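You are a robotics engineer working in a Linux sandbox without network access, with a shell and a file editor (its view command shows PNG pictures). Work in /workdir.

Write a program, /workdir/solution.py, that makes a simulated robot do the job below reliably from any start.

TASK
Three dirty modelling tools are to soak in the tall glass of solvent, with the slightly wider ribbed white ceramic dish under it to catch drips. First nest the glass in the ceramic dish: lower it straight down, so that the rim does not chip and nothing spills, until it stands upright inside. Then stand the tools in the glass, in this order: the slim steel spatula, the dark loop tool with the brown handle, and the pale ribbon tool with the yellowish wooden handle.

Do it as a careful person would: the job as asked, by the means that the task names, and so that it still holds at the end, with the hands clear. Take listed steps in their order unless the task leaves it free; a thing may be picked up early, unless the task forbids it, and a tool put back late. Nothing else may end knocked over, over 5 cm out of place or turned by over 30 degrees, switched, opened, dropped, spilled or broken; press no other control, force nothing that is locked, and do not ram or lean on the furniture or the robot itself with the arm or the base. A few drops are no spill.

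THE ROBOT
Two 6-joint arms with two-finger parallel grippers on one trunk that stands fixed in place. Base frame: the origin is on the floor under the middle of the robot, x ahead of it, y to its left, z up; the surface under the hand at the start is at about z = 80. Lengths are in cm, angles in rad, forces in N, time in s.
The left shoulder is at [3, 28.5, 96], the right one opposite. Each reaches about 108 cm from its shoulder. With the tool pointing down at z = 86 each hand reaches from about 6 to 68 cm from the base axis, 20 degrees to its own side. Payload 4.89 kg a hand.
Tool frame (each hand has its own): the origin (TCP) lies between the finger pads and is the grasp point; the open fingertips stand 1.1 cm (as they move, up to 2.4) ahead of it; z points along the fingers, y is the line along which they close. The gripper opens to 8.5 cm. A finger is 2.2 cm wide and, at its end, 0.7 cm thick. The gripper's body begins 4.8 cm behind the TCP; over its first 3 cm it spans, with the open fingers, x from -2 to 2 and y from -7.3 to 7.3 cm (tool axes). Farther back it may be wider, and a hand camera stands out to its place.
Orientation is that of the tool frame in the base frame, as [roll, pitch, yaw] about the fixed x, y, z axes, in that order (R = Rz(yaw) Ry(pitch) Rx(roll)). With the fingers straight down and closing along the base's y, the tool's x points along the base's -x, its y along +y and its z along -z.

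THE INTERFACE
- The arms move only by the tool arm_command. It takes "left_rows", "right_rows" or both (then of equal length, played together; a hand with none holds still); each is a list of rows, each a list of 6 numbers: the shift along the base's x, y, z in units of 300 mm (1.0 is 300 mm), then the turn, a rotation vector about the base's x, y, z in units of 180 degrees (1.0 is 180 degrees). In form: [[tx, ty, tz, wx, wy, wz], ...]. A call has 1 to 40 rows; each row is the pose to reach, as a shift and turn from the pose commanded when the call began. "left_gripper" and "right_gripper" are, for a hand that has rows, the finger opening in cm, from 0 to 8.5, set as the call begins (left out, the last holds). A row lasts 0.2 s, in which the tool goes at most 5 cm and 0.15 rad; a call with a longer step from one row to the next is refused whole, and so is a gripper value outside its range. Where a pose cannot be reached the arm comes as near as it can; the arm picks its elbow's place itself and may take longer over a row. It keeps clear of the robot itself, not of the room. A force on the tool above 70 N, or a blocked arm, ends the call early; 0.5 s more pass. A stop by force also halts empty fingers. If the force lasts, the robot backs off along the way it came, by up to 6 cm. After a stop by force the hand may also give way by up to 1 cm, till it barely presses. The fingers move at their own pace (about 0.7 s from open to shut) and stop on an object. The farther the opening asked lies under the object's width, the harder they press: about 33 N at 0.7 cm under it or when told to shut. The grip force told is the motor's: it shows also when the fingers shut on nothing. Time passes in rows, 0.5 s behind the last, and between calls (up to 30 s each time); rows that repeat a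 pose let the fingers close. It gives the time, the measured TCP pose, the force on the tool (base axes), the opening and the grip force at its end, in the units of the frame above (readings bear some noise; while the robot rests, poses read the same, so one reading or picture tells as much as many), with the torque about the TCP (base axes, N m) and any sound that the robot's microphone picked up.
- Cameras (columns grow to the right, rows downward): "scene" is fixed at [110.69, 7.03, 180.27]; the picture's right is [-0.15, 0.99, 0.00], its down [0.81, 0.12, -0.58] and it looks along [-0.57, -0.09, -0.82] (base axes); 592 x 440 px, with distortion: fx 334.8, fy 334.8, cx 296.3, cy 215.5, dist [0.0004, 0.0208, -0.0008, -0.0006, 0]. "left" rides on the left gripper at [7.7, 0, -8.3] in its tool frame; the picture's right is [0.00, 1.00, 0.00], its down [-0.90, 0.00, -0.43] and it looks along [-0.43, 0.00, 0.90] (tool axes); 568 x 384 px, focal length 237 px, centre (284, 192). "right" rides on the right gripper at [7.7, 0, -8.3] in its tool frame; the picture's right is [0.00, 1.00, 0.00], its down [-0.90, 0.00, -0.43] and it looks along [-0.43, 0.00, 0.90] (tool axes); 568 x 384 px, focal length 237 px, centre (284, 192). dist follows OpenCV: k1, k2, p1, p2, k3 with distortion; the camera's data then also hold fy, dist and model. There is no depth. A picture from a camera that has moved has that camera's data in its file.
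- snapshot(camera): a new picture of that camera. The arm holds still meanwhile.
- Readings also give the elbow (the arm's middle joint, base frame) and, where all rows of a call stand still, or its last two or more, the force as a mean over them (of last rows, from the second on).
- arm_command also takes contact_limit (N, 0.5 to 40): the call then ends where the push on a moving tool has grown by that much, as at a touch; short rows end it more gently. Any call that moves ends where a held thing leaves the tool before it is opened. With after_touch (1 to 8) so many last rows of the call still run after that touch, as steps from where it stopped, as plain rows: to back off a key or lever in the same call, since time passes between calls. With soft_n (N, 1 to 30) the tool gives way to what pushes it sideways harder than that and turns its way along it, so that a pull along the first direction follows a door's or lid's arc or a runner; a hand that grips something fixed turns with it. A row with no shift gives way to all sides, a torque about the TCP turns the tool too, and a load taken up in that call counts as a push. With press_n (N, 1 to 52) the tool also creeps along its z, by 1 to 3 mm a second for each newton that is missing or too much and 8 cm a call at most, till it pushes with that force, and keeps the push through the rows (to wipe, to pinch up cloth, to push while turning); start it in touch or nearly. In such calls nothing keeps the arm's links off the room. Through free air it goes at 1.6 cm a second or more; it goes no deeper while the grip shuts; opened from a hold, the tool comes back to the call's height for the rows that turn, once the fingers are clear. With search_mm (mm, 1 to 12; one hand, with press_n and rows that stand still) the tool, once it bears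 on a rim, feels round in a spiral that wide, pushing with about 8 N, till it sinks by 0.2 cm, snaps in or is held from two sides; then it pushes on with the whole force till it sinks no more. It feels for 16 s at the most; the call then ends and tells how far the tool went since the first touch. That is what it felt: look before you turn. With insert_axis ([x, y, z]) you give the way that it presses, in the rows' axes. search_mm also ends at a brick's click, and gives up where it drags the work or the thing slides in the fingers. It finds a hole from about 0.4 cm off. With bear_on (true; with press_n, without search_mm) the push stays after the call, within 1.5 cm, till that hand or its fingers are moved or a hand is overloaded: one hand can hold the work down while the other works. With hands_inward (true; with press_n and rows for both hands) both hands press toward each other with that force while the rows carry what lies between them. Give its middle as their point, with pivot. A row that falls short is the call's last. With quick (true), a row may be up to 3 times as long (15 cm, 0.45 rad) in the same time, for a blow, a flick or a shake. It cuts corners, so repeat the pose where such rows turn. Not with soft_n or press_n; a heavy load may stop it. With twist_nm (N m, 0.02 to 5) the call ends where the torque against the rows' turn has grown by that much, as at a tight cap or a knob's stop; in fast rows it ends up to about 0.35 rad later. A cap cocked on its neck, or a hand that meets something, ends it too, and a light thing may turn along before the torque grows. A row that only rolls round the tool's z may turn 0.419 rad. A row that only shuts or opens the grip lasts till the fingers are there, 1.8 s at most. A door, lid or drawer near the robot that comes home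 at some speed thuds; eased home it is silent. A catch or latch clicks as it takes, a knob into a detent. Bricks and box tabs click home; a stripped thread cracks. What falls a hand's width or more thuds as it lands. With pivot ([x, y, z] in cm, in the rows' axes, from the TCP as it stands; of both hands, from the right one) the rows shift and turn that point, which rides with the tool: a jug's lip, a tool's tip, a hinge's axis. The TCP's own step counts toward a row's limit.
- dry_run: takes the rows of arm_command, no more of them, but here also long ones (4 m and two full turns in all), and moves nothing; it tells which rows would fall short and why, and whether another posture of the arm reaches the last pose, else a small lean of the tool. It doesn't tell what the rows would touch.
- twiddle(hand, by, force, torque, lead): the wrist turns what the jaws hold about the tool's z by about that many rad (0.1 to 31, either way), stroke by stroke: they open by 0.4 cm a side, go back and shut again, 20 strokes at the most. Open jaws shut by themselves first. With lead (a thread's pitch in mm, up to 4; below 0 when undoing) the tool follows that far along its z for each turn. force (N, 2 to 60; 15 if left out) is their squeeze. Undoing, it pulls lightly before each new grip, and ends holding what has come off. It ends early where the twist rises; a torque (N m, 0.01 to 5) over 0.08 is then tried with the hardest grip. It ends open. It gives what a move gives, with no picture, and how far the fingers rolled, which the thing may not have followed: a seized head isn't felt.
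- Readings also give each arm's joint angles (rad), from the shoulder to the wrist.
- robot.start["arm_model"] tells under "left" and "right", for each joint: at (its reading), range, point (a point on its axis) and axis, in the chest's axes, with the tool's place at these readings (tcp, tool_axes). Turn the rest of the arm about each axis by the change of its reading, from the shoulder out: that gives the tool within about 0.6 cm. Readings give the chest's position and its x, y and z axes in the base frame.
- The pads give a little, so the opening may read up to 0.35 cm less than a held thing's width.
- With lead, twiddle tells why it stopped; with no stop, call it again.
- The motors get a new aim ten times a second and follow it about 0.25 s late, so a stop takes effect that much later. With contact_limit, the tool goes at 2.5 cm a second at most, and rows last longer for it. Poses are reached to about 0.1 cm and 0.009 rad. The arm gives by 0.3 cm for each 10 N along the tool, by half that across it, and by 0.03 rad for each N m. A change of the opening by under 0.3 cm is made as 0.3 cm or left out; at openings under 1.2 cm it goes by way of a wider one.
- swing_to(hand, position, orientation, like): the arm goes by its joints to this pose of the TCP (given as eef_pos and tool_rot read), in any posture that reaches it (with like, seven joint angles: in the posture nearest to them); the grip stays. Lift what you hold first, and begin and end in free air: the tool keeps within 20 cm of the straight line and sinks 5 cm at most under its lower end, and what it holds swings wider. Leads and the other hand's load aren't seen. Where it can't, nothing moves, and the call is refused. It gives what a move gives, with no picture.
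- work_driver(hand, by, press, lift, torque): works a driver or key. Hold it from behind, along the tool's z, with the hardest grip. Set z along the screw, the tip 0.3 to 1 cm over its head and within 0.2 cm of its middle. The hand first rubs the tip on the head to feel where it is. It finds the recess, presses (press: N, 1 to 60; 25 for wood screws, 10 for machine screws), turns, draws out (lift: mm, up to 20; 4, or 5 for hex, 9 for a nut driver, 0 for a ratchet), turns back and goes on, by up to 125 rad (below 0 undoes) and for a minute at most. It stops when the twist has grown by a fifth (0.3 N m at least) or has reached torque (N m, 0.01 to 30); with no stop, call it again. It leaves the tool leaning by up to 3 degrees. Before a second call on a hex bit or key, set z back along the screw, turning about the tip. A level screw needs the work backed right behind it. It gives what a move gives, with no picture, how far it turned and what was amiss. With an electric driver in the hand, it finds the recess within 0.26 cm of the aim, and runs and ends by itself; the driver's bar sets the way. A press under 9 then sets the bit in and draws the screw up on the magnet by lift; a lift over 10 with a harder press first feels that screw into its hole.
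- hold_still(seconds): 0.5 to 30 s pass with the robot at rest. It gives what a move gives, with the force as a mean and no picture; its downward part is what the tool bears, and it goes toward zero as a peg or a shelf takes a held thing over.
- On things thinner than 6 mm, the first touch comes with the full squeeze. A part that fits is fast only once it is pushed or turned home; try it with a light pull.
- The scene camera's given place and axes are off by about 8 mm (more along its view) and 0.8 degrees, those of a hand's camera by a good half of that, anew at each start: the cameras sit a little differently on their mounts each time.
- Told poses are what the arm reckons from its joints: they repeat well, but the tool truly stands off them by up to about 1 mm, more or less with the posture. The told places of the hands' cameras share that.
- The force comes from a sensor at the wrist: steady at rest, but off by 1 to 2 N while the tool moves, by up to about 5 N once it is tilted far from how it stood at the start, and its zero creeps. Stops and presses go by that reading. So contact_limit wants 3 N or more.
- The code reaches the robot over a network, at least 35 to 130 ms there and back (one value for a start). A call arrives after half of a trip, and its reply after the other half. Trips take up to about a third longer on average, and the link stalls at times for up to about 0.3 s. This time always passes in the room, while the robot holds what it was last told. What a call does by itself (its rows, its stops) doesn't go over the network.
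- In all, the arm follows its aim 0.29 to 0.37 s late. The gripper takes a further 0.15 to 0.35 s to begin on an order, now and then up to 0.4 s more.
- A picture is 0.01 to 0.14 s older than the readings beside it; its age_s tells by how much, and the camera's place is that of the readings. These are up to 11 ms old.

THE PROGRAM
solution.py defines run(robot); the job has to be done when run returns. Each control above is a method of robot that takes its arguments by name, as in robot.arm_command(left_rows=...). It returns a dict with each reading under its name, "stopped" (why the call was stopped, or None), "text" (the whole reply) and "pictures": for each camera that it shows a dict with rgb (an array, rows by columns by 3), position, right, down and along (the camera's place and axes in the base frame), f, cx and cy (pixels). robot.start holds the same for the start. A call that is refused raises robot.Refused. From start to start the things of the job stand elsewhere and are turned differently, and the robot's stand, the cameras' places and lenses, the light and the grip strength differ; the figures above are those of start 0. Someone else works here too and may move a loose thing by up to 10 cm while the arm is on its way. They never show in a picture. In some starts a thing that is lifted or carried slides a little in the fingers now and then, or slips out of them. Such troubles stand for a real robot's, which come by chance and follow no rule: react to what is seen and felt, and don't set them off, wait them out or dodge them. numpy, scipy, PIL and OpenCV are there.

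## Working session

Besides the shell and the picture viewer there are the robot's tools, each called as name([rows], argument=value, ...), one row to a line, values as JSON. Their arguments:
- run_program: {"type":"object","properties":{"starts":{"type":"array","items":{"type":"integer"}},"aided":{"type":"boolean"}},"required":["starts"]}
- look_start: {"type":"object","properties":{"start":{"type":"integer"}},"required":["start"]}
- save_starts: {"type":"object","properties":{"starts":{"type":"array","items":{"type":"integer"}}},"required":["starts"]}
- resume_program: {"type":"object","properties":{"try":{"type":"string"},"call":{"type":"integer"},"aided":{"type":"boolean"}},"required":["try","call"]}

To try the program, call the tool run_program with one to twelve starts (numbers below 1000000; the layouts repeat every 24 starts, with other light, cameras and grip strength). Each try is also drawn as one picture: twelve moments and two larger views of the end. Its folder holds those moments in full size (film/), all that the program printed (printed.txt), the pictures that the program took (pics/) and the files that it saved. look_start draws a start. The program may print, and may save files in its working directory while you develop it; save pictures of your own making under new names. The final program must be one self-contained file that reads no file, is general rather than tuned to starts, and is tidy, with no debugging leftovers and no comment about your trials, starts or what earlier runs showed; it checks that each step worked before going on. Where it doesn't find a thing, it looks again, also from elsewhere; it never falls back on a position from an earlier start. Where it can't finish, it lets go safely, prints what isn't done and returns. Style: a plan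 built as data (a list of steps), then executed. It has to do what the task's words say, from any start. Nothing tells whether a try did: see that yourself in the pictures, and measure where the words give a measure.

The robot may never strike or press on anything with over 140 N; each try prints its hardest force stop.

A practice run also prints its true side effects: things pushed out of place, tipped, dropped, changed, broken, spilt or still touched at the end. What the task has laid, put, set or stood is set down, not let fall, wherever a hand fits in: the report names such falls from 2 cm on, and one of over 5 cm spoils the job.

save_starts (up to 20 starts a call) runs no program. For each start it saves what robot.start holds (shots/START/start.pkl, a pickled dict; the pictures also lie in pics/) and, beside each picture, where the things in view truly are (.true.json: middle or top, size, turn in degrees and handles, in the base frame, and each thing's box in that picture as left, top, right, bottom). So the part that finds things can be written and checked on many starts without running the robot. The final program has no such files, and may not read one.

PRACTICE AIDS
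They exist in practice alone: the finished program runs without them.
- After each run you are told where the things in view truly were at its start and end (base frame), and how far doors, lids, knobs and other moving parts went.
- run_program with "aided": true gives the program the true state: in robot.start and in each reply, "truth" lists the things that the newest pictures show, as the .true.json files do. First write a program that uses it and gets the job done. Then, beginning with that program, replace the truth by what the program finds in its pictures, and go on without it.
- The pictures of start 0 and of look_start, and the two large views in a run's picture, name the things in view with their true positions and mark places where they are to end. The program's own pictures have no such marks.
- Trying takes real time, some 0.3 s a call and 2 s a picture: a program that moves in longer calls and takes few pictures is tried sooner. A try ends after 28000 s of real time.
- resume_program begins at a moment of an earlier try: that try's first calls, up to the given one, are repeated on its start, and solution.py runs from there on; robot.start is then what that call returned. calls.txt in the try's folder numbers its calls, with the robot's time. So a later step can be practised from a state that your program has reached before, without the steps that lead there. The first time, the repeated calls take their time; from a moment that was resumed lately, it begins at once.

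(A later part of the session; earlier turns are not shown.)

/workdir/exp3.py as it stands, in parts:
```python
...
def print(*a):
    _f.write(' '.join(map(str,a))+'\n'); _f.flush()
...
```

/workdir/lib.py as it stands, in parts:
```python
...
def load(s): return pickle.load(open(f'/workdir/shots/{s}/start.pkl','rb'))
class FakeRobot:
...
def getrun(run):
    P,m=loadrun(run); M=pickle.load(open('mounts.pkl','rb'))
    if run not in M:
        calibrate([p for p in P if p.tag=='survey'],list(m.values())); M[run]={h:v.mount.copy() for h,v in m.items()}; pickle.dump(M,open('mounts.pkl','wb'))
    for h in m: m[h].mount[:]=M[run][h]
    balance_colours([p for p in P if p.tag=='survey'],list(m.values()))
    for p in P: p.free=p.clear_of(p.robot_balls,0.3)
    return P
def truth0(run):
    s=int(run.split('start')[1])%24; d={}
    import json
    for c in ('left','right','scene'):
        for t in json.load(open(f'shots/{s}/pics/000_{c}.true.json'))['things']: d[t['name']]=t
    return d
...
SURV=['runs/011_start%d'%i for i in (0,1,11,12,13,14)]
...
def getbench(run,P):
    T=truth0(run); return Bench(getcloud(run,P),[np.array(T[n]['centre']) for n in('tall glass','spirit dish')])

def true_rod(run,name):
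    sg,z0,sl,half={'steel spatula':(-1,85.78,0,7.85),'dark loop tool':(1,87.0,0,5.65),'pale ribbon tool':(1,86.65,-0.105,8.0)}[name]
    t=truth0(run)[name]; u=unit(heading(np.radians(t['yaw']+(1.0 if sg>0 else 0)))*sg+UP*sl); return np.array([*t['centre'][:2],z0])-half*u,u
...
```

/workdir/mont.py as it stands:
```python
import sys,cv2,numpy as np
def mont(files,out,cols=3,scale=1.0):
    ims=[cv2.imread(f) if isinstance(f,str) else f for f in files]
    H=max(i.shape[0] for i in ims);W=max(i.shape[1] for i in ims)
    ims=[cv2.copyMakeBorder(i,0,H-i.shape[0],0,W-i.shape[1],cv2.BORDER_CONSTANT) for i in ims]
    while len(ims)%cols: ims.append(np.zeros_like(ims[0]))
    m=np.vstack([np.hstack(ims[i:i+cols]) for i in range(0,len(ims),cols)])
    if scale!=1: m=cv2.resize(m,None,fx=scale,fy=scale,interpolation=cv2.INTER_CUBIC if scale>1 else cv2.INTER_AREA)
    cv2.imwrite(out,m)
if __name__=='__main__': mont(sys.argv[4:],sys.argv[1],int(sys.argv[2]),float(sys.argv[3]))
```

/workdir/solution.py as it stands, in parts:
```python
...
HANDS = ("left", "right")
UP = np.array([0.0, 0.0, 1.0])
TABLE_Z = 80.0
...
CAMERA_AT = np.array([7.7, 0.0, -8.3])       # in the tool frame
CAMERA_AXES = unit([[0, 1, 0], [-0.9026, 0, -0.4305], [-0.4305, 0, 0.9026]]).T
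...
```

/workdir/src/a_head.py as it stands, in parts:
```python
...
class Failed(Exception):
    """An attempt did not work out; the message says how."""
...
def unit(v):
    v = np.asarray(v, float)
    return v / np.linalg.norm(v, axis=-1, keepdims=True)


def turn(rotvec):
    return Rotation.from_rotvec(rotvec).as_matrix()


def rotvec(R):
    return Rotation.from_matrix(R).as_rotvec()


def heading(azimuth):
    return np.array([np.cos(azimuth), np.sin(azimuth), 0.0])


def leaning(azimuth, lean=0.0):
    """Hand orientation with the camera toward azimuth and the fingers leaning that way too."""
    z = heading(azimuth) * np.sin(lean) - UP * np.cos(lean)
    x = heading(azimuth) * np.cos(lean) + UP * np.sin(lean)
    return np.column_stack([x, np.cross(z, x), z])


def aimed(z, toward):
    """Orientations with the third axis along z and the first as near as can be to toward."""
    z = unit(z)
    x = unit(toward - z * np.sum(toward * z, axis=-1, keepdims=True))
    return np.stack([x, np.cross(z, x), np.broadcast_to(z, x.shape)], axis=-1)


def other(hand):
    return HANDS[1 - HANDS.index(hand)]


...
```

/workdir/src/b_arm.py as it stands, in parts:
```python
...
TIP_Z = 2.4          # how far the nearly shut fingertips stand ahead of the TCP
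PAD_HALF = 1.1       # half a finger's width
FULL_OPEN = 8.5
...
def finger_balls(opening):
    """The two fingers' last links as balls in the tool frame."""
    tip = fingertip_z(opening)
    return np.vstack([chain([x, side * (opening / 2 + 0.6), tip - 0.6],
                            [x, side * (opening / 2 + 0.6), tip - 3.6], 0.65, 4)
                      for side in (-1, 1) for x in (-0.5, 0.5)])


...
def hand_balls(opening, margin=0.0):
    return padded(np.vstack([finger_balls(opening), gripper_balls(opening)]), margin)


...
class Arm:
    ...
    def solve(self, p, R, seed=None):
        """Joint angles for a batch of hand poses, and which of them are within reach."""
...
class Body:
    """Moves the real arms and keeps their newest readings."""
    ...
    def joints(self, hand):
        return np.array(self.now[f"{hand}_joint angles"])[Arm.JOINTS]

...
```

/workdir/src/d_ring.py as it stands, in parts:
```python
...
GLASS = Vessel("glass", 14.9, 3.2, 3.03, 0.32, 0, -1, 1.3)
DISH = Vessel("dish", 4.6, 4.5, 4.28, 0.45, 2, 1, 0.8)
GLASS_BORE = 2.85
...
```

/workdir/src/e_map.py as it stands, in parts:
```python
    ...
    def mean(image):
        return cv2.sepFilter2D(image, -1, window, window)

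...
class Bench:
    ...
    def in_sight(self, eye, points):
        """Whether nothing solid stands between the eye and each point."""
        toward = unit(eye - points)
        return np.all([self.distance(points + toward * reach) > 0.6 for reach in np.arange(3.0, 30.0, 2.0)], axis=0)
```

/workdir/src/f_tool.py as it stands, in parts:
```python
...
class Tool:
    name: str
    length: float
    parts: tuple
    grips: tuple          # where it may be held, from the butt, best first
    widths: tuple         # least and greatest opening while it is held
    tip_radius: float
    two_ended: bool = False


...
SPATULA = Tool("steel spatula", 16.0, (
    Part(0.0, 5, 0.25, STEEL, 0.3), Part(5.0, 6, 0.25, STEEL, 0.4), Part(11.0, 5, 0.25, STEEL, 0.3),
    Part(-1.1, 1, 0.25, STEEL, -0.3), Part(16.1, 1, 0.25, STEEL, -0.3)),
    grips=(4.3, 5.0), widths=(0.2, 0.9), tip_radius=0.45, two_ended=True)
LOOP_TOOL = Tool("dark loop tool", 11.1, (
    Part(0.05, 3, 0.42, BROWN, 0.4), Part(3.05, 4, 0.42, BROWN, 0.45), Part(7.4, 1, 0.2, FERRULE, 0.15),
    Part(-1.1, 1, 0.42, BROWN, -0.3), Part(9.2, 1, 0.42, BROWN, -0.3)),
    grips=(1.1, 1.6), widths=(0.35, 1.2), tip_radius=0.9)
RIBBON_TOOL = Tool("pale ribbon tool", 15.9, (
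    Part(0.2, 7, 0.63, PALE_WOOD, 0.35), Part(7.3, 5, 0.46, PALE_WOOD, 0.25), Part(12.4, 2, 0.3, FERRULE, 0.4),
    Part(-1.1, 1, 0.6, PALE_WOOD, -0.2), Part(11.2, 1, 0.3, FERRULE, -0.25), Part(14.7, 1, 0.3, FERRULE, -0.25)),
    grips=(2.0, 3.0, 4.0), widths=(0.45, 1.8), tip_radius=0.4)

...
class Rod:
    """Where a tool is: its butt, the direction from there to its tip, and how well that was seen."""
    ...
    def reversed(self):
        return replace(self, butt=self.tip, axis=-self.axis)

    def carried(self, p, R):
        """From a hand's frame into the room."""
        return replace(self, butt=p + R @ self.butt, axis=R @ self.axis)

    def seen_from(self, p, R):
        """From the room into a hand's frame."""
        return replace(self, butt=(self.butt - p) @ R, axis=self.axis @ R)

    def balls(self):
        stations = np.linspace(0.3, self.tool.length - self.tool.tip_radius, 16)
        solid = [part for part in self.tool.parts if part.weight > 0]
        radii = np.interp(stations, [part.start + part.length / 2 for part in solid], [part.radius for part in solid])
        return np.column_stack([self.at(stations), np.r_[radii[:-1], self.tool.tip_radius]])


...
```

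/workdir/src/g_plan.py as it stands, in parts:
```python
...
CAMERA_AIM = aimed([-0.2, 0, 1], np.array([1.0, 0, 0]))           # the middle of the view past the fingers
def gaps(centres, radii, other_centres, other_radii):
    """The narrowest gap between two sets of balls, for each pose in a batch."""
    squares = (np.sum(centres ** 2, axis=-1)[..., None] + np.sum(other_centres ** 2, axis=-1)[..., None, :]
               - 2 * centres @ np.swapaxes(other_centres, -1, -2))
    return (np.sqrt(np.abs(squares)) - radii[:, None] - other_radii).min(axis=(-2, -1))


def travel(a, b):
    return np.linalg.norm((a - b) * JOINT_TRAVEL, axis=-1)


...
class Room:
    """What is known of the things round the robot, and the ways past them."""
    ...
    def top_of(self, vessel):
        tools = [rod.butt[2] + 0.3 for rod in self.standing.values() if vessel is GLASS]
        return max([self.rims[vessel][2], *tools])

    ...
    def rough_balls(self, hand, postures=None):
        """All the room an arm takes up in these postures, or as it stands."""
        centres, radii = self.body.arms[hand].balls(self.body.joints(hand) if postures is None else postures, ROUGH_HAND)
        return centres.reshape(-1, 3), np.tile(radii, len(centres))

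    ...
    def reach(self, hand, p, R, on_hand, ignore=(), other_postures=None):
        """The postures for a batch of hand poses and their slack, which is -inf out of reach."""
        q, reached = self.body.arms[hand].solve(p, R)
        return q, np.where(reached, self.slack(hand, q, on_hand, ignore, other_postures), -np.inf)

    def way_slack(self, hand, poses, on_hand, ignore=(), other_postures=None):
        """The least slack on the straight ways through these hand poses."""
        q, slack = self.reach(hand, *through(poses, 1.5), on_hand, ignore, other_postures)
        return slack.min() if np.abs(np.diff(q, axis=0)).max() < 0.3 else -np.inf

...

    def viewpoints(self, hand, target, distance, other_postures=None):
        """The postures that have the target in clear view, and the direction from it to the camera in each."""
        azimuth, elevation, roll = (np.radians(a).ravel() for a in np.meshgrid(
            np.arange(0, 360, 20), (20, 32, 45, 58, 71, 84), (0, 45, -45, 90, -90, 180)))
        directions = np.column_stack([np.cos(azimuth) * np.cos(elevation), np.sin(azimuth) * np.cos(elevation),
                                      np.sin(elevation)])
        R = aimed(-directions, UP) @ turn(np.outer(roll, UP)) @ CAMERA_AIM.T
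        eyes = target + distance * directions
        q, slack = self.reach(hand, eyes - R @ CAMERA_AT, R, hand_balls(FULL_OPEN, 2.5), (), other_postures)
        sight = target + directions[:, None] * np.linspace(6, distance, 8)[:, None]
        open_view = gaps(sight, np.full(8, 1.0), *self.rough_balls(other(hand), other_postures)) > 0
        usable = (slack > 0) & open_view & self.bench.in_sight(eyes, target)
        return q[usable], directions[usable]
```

```bash
cd /workdir; python - <<'E'
s=open('src/g_plan.py').read()
a=s.index('    def viewpoints')
s=s[:a]+'''    def viewpoints(self, hand, points, distance, other_postures=None):
        """The postures that have all the points in clear view, and the direction from them to the camera in each."""
        azimuth, elevation, roll = (np.radians(a).ravel() for a in np.meshgrid(
            np.arange(0, 360, 15), (20, 32, 45, 58, 71, 84), (0, 45, -45, 90, -90, 180)))
        directions = np.column_stack([np.cos(azimuth) * np.cos(elevation), np.sin(azimuth) * np.cos(elevation),
                                      np.sin(elevation)])
        R = aimed(-directions, UP) @ turn(np.outer(roll, UP)) @ CAMERA_AIM.T
        target = np.mean(points, axis=0)
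        eyes = target + distance * directions
        q, slack = self.reach(hand, eyes - R @ CAMERA_AT, R, hand_balls(FULL_OPEN, 2.5), (), other_postures)
        right, down, ahead = np.moveaxis((points - eyes[:, None]) @ R @ CAMERA_AXES, -1, 0)
        lower_edge = np.where(np.abs(right) < 0.25 * ahead, 0.5, 0.12)
        framed = np.all((np.abs(right) < 1.1 * ahead) & (down > -0.76 * ahead) & (down < lower_edge * ahead), axis=1)
        sight = target + directions[:, None] * np.linspace(9, distance, 8)[:, None]
        unhidden = gaps(sight, np.zeros(8), *self.rough_balls(other(hand), other_postures)) > 0
        usable = (slack > 0) & framed & unhidden & self.bench.in_sight(eyes[:, None], points).all(axis=1)
        return q[usable], directions[usable]


# ---------------------------------------------------------------- planning the glass's way into the dish

GLASS_HOLDS = ((70, 7.0), (62, 10.0), (45, 11.8), (0, 11.2))     # the hand's lean, its height over the foot
CARRY_HEIGHT = 1.2
OVER_DISH = DISH.height + 0.9


@dataclass(frozen=True)
class GlassPlan:
    """One hand's way of holding the glass: its orientation at the pick and at the dish."""
    hand: str
    height: float
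    pick: np.ndarray
    place: np.ndarray

    def at(self, centre, R, foot=0.0):
        """The hand pose that holds the glass round centre, with its foot so far over the table."""
        return np.r_[centre[:2], TABLE_Z + foot + self.height], R

    def clear_of(self, centre, R, foot=0.0):
        """The pose from which the open hand slides round the glass."""
        level = R[:, 2] * [1, 1, 0]
        back = -unit(level) * 7.5 + UP if np.linalg.norm(level) > 0.5 else UP * 8.0
        return self.at(centre, R, foot)[0] + back, R

    def beside(self, glass, dish, foot):
        """The pose that holds the glass next to the dish, on the side that it comes from."""
        gap = min(np.linalg.norm((glass - dish)[:2]), GLASS.radius + DISH.radius + 1.6)
        return self.at(dish[:2] + gap * unit((glass - dish)[:2]), self.place, foot)


def plan_glass(room, parked):
    """The best way to take the glass by its wall and carry it into the dish, and the postures at the dish."""
    glass, dish = room.rims[GLASS], room.rims[DISH]
    azimuths = np.radians(np.arange(0, 360, 15))
    on_hand = hand_balls(FULL_OPEN, 0.8)
    options = []
    for hand, (rank, (lean, height)) in itertools.product(HANDS, enumerate(GLASS_HOLDS)):
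        plans = [GlassPlan(hand, height, R, R) for R in (leaning(a, np.radians(lean)) for a in azimuths)]

        def slacks(centre, foot, ignore):
            poses = [pose for plan in plans for pose in (plan.at(centre, plan.pick, foot),
                                                         plan.clear_of(centre, plan.pick, foot))]
            slack = room.reach(hand, *map(np.array, zip(*poses)), on_hand, ignore, parked[other(hand)])[1]
            return slack.reshape(-1, 2).min(axis=1)

        at_glass, at_dish = slacks(glass, 0.0, [GLASS]), slacks(dish, DISH.floor, [GLASS])
        for i, j in itertools.product(np.flatnonzero(at_glass > 0), np.flatnonzero(at_dish > 0)):
            swing = np.linalg.norm(rotvec(plans[i].pick.T @ plans[j].pick))
            own_side = (plans[i].pick + plans[j].pick)[1, 2] * (1 if hand == "right" else -1)
            cost = 5 * rank + 2 * swing - min(at_glass[i], at_dish[j], 2.0) - 0.5 * own_side
            options.append((cost, replace(plans[i], place=plans[j].pick)))
    for _, plan in sorted(options, key=lambda option: option[0])[:150]:
        at_dish = [plan.beside(glass, dish, OVER_DISH), plan.at(dish, plan.place, OVER_DISH),
                   plan.at(dish, plan.place, DISH.floor), plan.clear_of(dish, plan.place, DISH.floor)]
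        way = [plan.clear_of(glass, plan.pick), plan.at(glass, plan.pick), plan.beside(glass, dish, CARRY_HEIGHT)]
        if room.way_slack(plan.hand, way + at_dish, on_hand, [GLASS], parked[other(plan.hand)]) > 0:
            return plan, room.body.arms[plan.hand].solve(*map(np.array, zip(*at_dish)))[0]
    raise Failed("found no way to carry the glass to the dish")


# ---------------------------------------------------------------- planning a tool's way into the glass

PAD_CORNER = np.array([-PAD_HALF, 0.0, TIP_Z])       # what touches down first when the hand leans
TOOL_OPENING = 2.7


@dataclass(frozen=True)
class Grasp:
    """A pinch near a lying tool's butt, with the hand leaning along it so that the tool points ahead."""
    hand: str
    grip: float
    lean: float
    twist: float = 0.0

    def pose(self, rod):
        R = leaning(np.arctan2(rod.axis[1], rod.axis[0]) + self.twist, self.lean)
        return rod.at(self.grip) - UP * rod.tool.parts[0].radius - R @ PAD_CORNER, R

    def approach(self, rod):
        """The poses on the way in: standing off, hovering, just over the grip."""
        p, R = self.pose(rod)
        back = -unit(R[:, 0] * [1, 1, 0] + R[:, 2] * [1, 1, 0])
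        return [(p + back * 6.0 + UP * 6.0, R), (p + back * 0.7 + UP * 2.6, R), (p + UP * 1.0, R)]


def plan_grasp(room, rod, parked):
    """The best grasp that the room allows, and the rod from the end that it takes as the butt."""
    options = []
    ends = (rod, rod.reversed()) if rod.tool.two_ended else (rod,)
    for end, hand, (rank, grip), lean, twist in itertools.product(
            ends, HANDS, enumerate(rod.tool.grips), (66, 60, 53, 45, 35), (0, 14, -14, 28, -28)):
        cost = 1.5 * rank + abs(lean - rod.tool.lean) / 8 + abs(twist) / 4
        options.append((cost, end, Grasp(hand, grip, np.radians(lean), np.radians(twist))))
    on_hand = hand_balls(TOOL_OPENING, 0.3)[len(finger_balls(0)):]
    ranked = []
    for hand in HANDS:
        own = [option for option in options if option[2].hand == hand]
        poses = [pose for _, end, grasp in own for pose in grasp.approach(end)]
        q, slack = room.reach(hand, *map(np.array, zip(*poses)), on_hand, (), parked[other(hand)])
        ranked += [(cost - 1.5 * min(spare, 1.2) + travel(first, parked[hand]) / 100, end, grasp)
                   for (cost, end, grasp), spare, first in zip(own, slack.reshape(-1, 3).min(axis=1), q[::3])
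                   if spare > 0]
    for _, end, grasp in sorted(ranked, key=lambda option: option[0]):
        if room.way_slack(grasp.hand, grasp.approach(end), on_hand, (), parked[other(grasp.hand)]) > 0:
            return grasp, end
    raise Failed(f"found no way to grip the {rod.tool.name} where it lies")


def release_opening(opening):
    return max(opening + 0.6, 1.25)


@dataclass(frozen=True)
class Insertion:
    """A straight way down into the glass: at p the tool's tip is on its floor, and the hand may sink to p + least."""
    p: np.ndarray
    R: np.ndarray
    least: float
    hover: float

    def pose(self, rise):
        return self.p + UP * rise, self.R


def plan_insertion(room, hand, held, other_postures=None, blocked=()):
    """Where to lower a held tool so that it reaches the floor by the wall, past the tools that stand there."""
    rim = room.rims[GLASS]
    floor = rim[2] - GLASS.height + GLASS.floor
    opening = release_opening(room.body.opening(hand))
    fingers = hand_balls(opening)
    fingers, tool = fingers[fingers[:, 2] > -8], held.balls()
    balls, on_tool = np.vstack([fingers, tool]), np.arange(len(fingers) + len(tool)) >= len(fingers)
    margins = np.r_[np.full(len(fingers), 0.2), np.linspace(0.15, 0.55, len(tool))]
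    standing = np.vstack([[[0, 0, 0, 0]], *(rod.balls(40) for rod in room.standing.values())])
    grip = (PAD_CORNER - held.butt) @ held.axis
    azimuths = np.radians(np.arange(0, 360, 15))
    upright = aimed(-UP, np.array([heading(a) for a in azimuths])) @ aimed(held.axis, np.array([1.0, 0, 0])).T

    def judge(x):
        """x: where the grip is over the glass, and how far the tool leans toward x and y."""
        R = turn(np.cross(UP, np.pad(x[..., 2:], ((0, 0), (0, 0), (0, 1)))).reshape(-1, 3)).reshape(*x.shape[:2], 3, 3)
        R = R @ upright[:, None]
        p = np.concatenate([rim[:2] + x[..., :2] - (R @ held.at(grip))[..., :2], floor - (R @ held.tip)[..., 2:]], axis=-1)
        centres = p[..., None, :] + balls[:, :3] @ np.swapaxes(R, -1, -2)
        out = np.linalg.norm(centres[..., :2] - rim[:2], axis=-1)
        from_wall = np.maximum(GLASS_BORE - out, np.where(on_tool, 0, np.maximum(out - GLASS.radius, 0)))
        overlap = (balls[:, 3] + margins) ** 2 - from_wall ** 2
        least = np.where(overlap > 0, rim[2] + np.sqrt(np.abs(overlap)) - centres[..., 2], -1.5).max(axis=-1)
        centres[..., 2] += np.maximum(least, 0)[..., None]
        near = centres[..., np.abs(balls[:, 1]) < opening / 2 + 1.5, :]
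        offsets = near[..., None, :] - standing[:, :3]
        offsets[..., 2] = np.maximum(offsets[..., 2], 0)
        passing = (np.linalg.norm(offsets, axis=-1) - standing[:, 3]
                   - balls[np.abs(balls[:, 1]) < opening / 2 + 1.5, 3, None]).min(axis=(-2, -1))
        upper = on_tool & (centres[..., 2] < rim[2] + 0.5) & (centres[..., 2] > floor + 7)
        to_lean = np.where(upper, GLASS_BORE - out - balls[:, 3], 3.0).min(axis=-1)
        lean = np.linalg.norm(x[..., 2:], axis=-1)
        outward = np.sum(unit(x[..., :2] + 1e-6) * x[..., 2:], axis=-1)
        cost = (2.5 * np.maximum(least, 0) + 0.8 * np.maximum(least, -0.8) + 4 * np.maximum(0.7 - passing, 0)
                + 0.8 * to_lean + 6 * np.abs(lean - 0.13) + 6 * (lean - outward))
        for tip in blocked:
            cost += 4 * np.maximum(1.5 - np.linalg.norm(centres[..., -1, :2] - tip[:2], axis=-1), 0)
        return cost, p, R, least

    best = np.zeros((len(azimuths), 1, 4))
    for spread in 0.7 ** np.arange(9):
        x = best + spread * np.array([1.2, 1.2, 0.15, 0.15]) * room.random.standard_normal((len(azimuths), 70, 4))
        x = np.concatenate([best, x], axis=1)
        best = np.take_along_axis(x, judge(x)[0].argmin(axis=1)[:, None, None], axis=1)
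    costs, p, R, least = (value[:, 0] for value in judge(best))
    hover = room.top_of(GLASS) + 3.0 - floor
    on_hand = hand_balls(opening, 1.5)
    q, slack = room.reach(hand, p + UP * hover, R, on_hand, list(room.rims), other_postures)
    costs = costs + travel(q, room.body.joints(hand)) / 35
    for i in np.argsort(costs):
        plan = Insertion(p[i], R[i], least[i], hover)
        way = [plan.pose(hover), plan.pose(max(least[i], 0))]
        if slack[i] > 0 and least[i] < 4.5 and room.way_slack(hand, way, on_hand, list(room.rims), other_postures) > 0:
            return plan
    raise Failed(f"found no way to lower the {held.tool.name} into the glass")
'''
open('src/g_plan.py','w').write(s)
s=open('src/f_tool.py').read()
s=s.replace('''    def balls(self):
        stations = np.linspace(0.3, self.tool.length - self.tool.tip_radius, 16)''','''    def balls(self, count=16):
        stations = np.linspace(0.3, self.tool.length - self.tool.tip_radius, count)''')
s=s.replace('''    widths: tuple ''','''    lean: float           # the hand's best lean for that, in degrees
    widths: tuple ''').replace("grips=(4.3, 5.0), ","grips=(4.3, 5.0), lean=56, ").replace("grips=(1.1, 1.6), ","grips=(1.1, 1.6), lean=66, ").replace("grips=(2.0, 3.0, 4.0), ","grips=(2.0, 3.0, 4.0), lean=54, ")
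open('src/f_tool.py','w').write(s)
E
cat > t6.py <<'E'
from lib import *
import time,json
run=SURV[0]; P=getrun(run); b=getbench(run,P); B=Body(FakeRobot(load(0))); room=Room(B); room.bench=b; T=truth0(run)
parked={h:B.arms[h].solve(np.array([38,50*s,120.]),leaning(np.pi))[0][0] for h,s in zip(HANDS,(1,-1))}
az=lambda R:int(np.degrees(np.arctan2(R[1,0],R[0,0])))
for s in range(24):
    T=truth0('start%d'%s); room.rims={GLASS:np.r_[T['tall glass']['centre'][:2],94.9],DISH:np.r_[T['spirit dish']['centre'][:2],84.6]}
    t=time.time(); pl,q=plan_glass(room,parked); print(s,room.rims[GLASS][:2],room.rims[DISH][:2],pl.hand,pl.height,az(pl.pick),az(pl.place),q[2],'%.1f'%(time.time()-t))
room.rims={GLASS:np.array([38,6.3,95.7]),DISH:np.array([38,6.3,84.6])}
for tool,w in (SPATULA,.53),(LOOP_TOOL,.76),(RIBBON_TOOL,1.32):
    rod=Rod(tool,*true_rod(run,tool.name)); t=time.time(); g,rod=plan_grasp(room,rod,parked); print(g,time.time()-t)
    held=rod.seen_from(*g.pose(rod)); B.now[g.hand+'_grip_width']=w
    t=time.time(); ins=plan_insertion(room,g.hand,held,parked[other(g.hand)]); r=held.carried(*ins.pose(0)); room.standing[tool]=r
    print(az(ins.R),ins.least,r.butt-room.rims[GLASS],r.tip-room.rims[GLASS],np.degrees(np.arccos(-r.axis[2])),np.degrees(np.arccos(-ins.R[2,2])),time.time()-t)
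E
python t6.py
```

```text
0 [25.8 -6.1] [38.   6.3] left 7.0 -105 -105 [0.01 0.29 2.39 2.07 0.43 0.92] 0.3
1 [ 29.1 -20.2] [27.1 18.5] left 7.0 -120 -120 [-0.31  0.11  2.47  1.47  0.88  0.3 ] 0.3
2 [40.9 -9.6] [ 28.2 -19.2] right 7.0 105 105 [-0.47 -0.01  2.61  1.53  0.79  0.37] 0.3
3 [ 27.4 -32.5] [26.4 11.7] right 7.0 119 119 [0.53 0.52 2.27 2.8  0.35 1.58] 0.3
4 [ 24.8 -22.3] [23.2  5.1] right 7.0 119 119 [0.42 0.35 2.45 2.53 0.36 1.27] 0.3
5 [ 30.9 -30.6] [31.8  2.5] right 7.0 105 105 [0.27 0.45 2.49 2.95 0.35 1.58] 0.3
6 [26.5 -5.3] [26.6  7. ] right 7.0 105 105 [0.43 0.6  2.48 3.53 0.39 2.04] 0.3
7 [ 31.1 -26. ] [33.5 -3.6] right 7.0 105 105 [0.09 0.27 2.5  2.33 0.39 1.1 ] 0.3
8 [ 25.5 -37. ] [26.   5.2] right 7.0 119 119 [0.39 0.36 2.39 2.41 0.37 1.2 ] 0.3
9 [ 40.1 -35.8] [34.6 -1.8] right 7.0 90 90 [0.14 0.57 2.61 3.54 0.37 1.95] 0.3
10 [ 41.8 -26.1] [28.7 16.6] right 7.0 105 105 [0.62 0.74 2.18 3.68 0.49 2.39] 0.3
11 [26.8 -8.7] [ 44.3 -10.1] right 7.0 105 105 [-0.08  0.35  2.22  1.83  0.48  0.77] 0.3
12 [44.9 -7.5] [30.5 24.2] left 7.0 -105 -105 [-0.59  0.06  2.53  1.47  0.9   0.29] 0.3
13 [ 36.3 -14.3] [35.4 10.3] right 7.0 105 105 [0.42 0.64 2.24 3.29 0.38 2.  ] 0.3
14 [31.7 -3.1] [27.2 22.7] left 7.0 -120 -120 [-0.44  0.11  2.47  1.42  1.    0.24] 0.3
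15 [39.  -7.9] [39.7 19.6] left 7.0 -105 -105 [-0.33  0.24  2.32  1.56  0.68  0.47] 0.3
16 [ 40.4 -26.5] [35.4  3.2] right 7.0 90 90 [0.28 0.67 2.47 3.79 0.45 2.27] 0.3
17 [ 43.1 -18.3] [24.  24.8] left 7.0 -105 -135 [-0.37  0.14  2.41  1.36  1.18  0.15] 0.3
18 [ 33.8 -11.7] [44.6  0.1] right 7.0 90 90 [0.15 0.61 2.34 3.34 0.38 1.99] 0.3
19 [ 40.2 -33.3] [ 22.9 -17.1] right 7.0 119 119 [-0.3   0.01  2.58  1.48  0.88  0.31] 0.3
20 [ 38.6 -15.2] [39.5 10.4] right 7.0 105 105 [0.39 0.65 2.16 3.13 0.37 1.92] 0.3
21 [ 41.1 -32.9] [30.2  3.1] right 7.0 90 90 [0.33 0.71 2.56 3.99 0.47 2.35] 0.3
22 [ 36.8 -40.1] [26.8  0.1] right 7.0 105 105 [0.23 0.37 2.64 2.93 0.35 1.49] 0.3
23 [28.5 -0.3] [30.5 29.6] left 7.0 -105 -105 [-0.74  0.09  2.48  1.41  1.04  0.22] 0.3
Grasp(hand='right', grip=4.3, lean=np.float64(0.9250245035569946), twist=np.float64(0.0)) 0.11310124397277832
-59 -0.16183180172714628 [-1.34  2.33  2.26] [ -0.26   0.55 -13.6 ] 7.481152846553964 29.521001037584014 0.06273984909057617
Grasp(hand='left', grip=1.1, lean=np.float64(1.1519173063162575), twist=np.float64(0.0)) 0.04993557929992676
120 0.7920069092885171 [ 0.97 -1.7  -2.55] [  0.45  -0.82 -13.6 ] 5.297207336110386 18.70353950525778 0.9208931922912598
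Grasp(hand='left', grip=2.0, lean=np.float64(0.9250245035569946), twist=np.float64(0.0)) 0.06757712364196777
108 -1.5 [ 0.15 -1.03  2.15] [ -1.83  -0.1  -13.6 ] 7.888841766998075 26.533913286194178 1.7761545181274414
```

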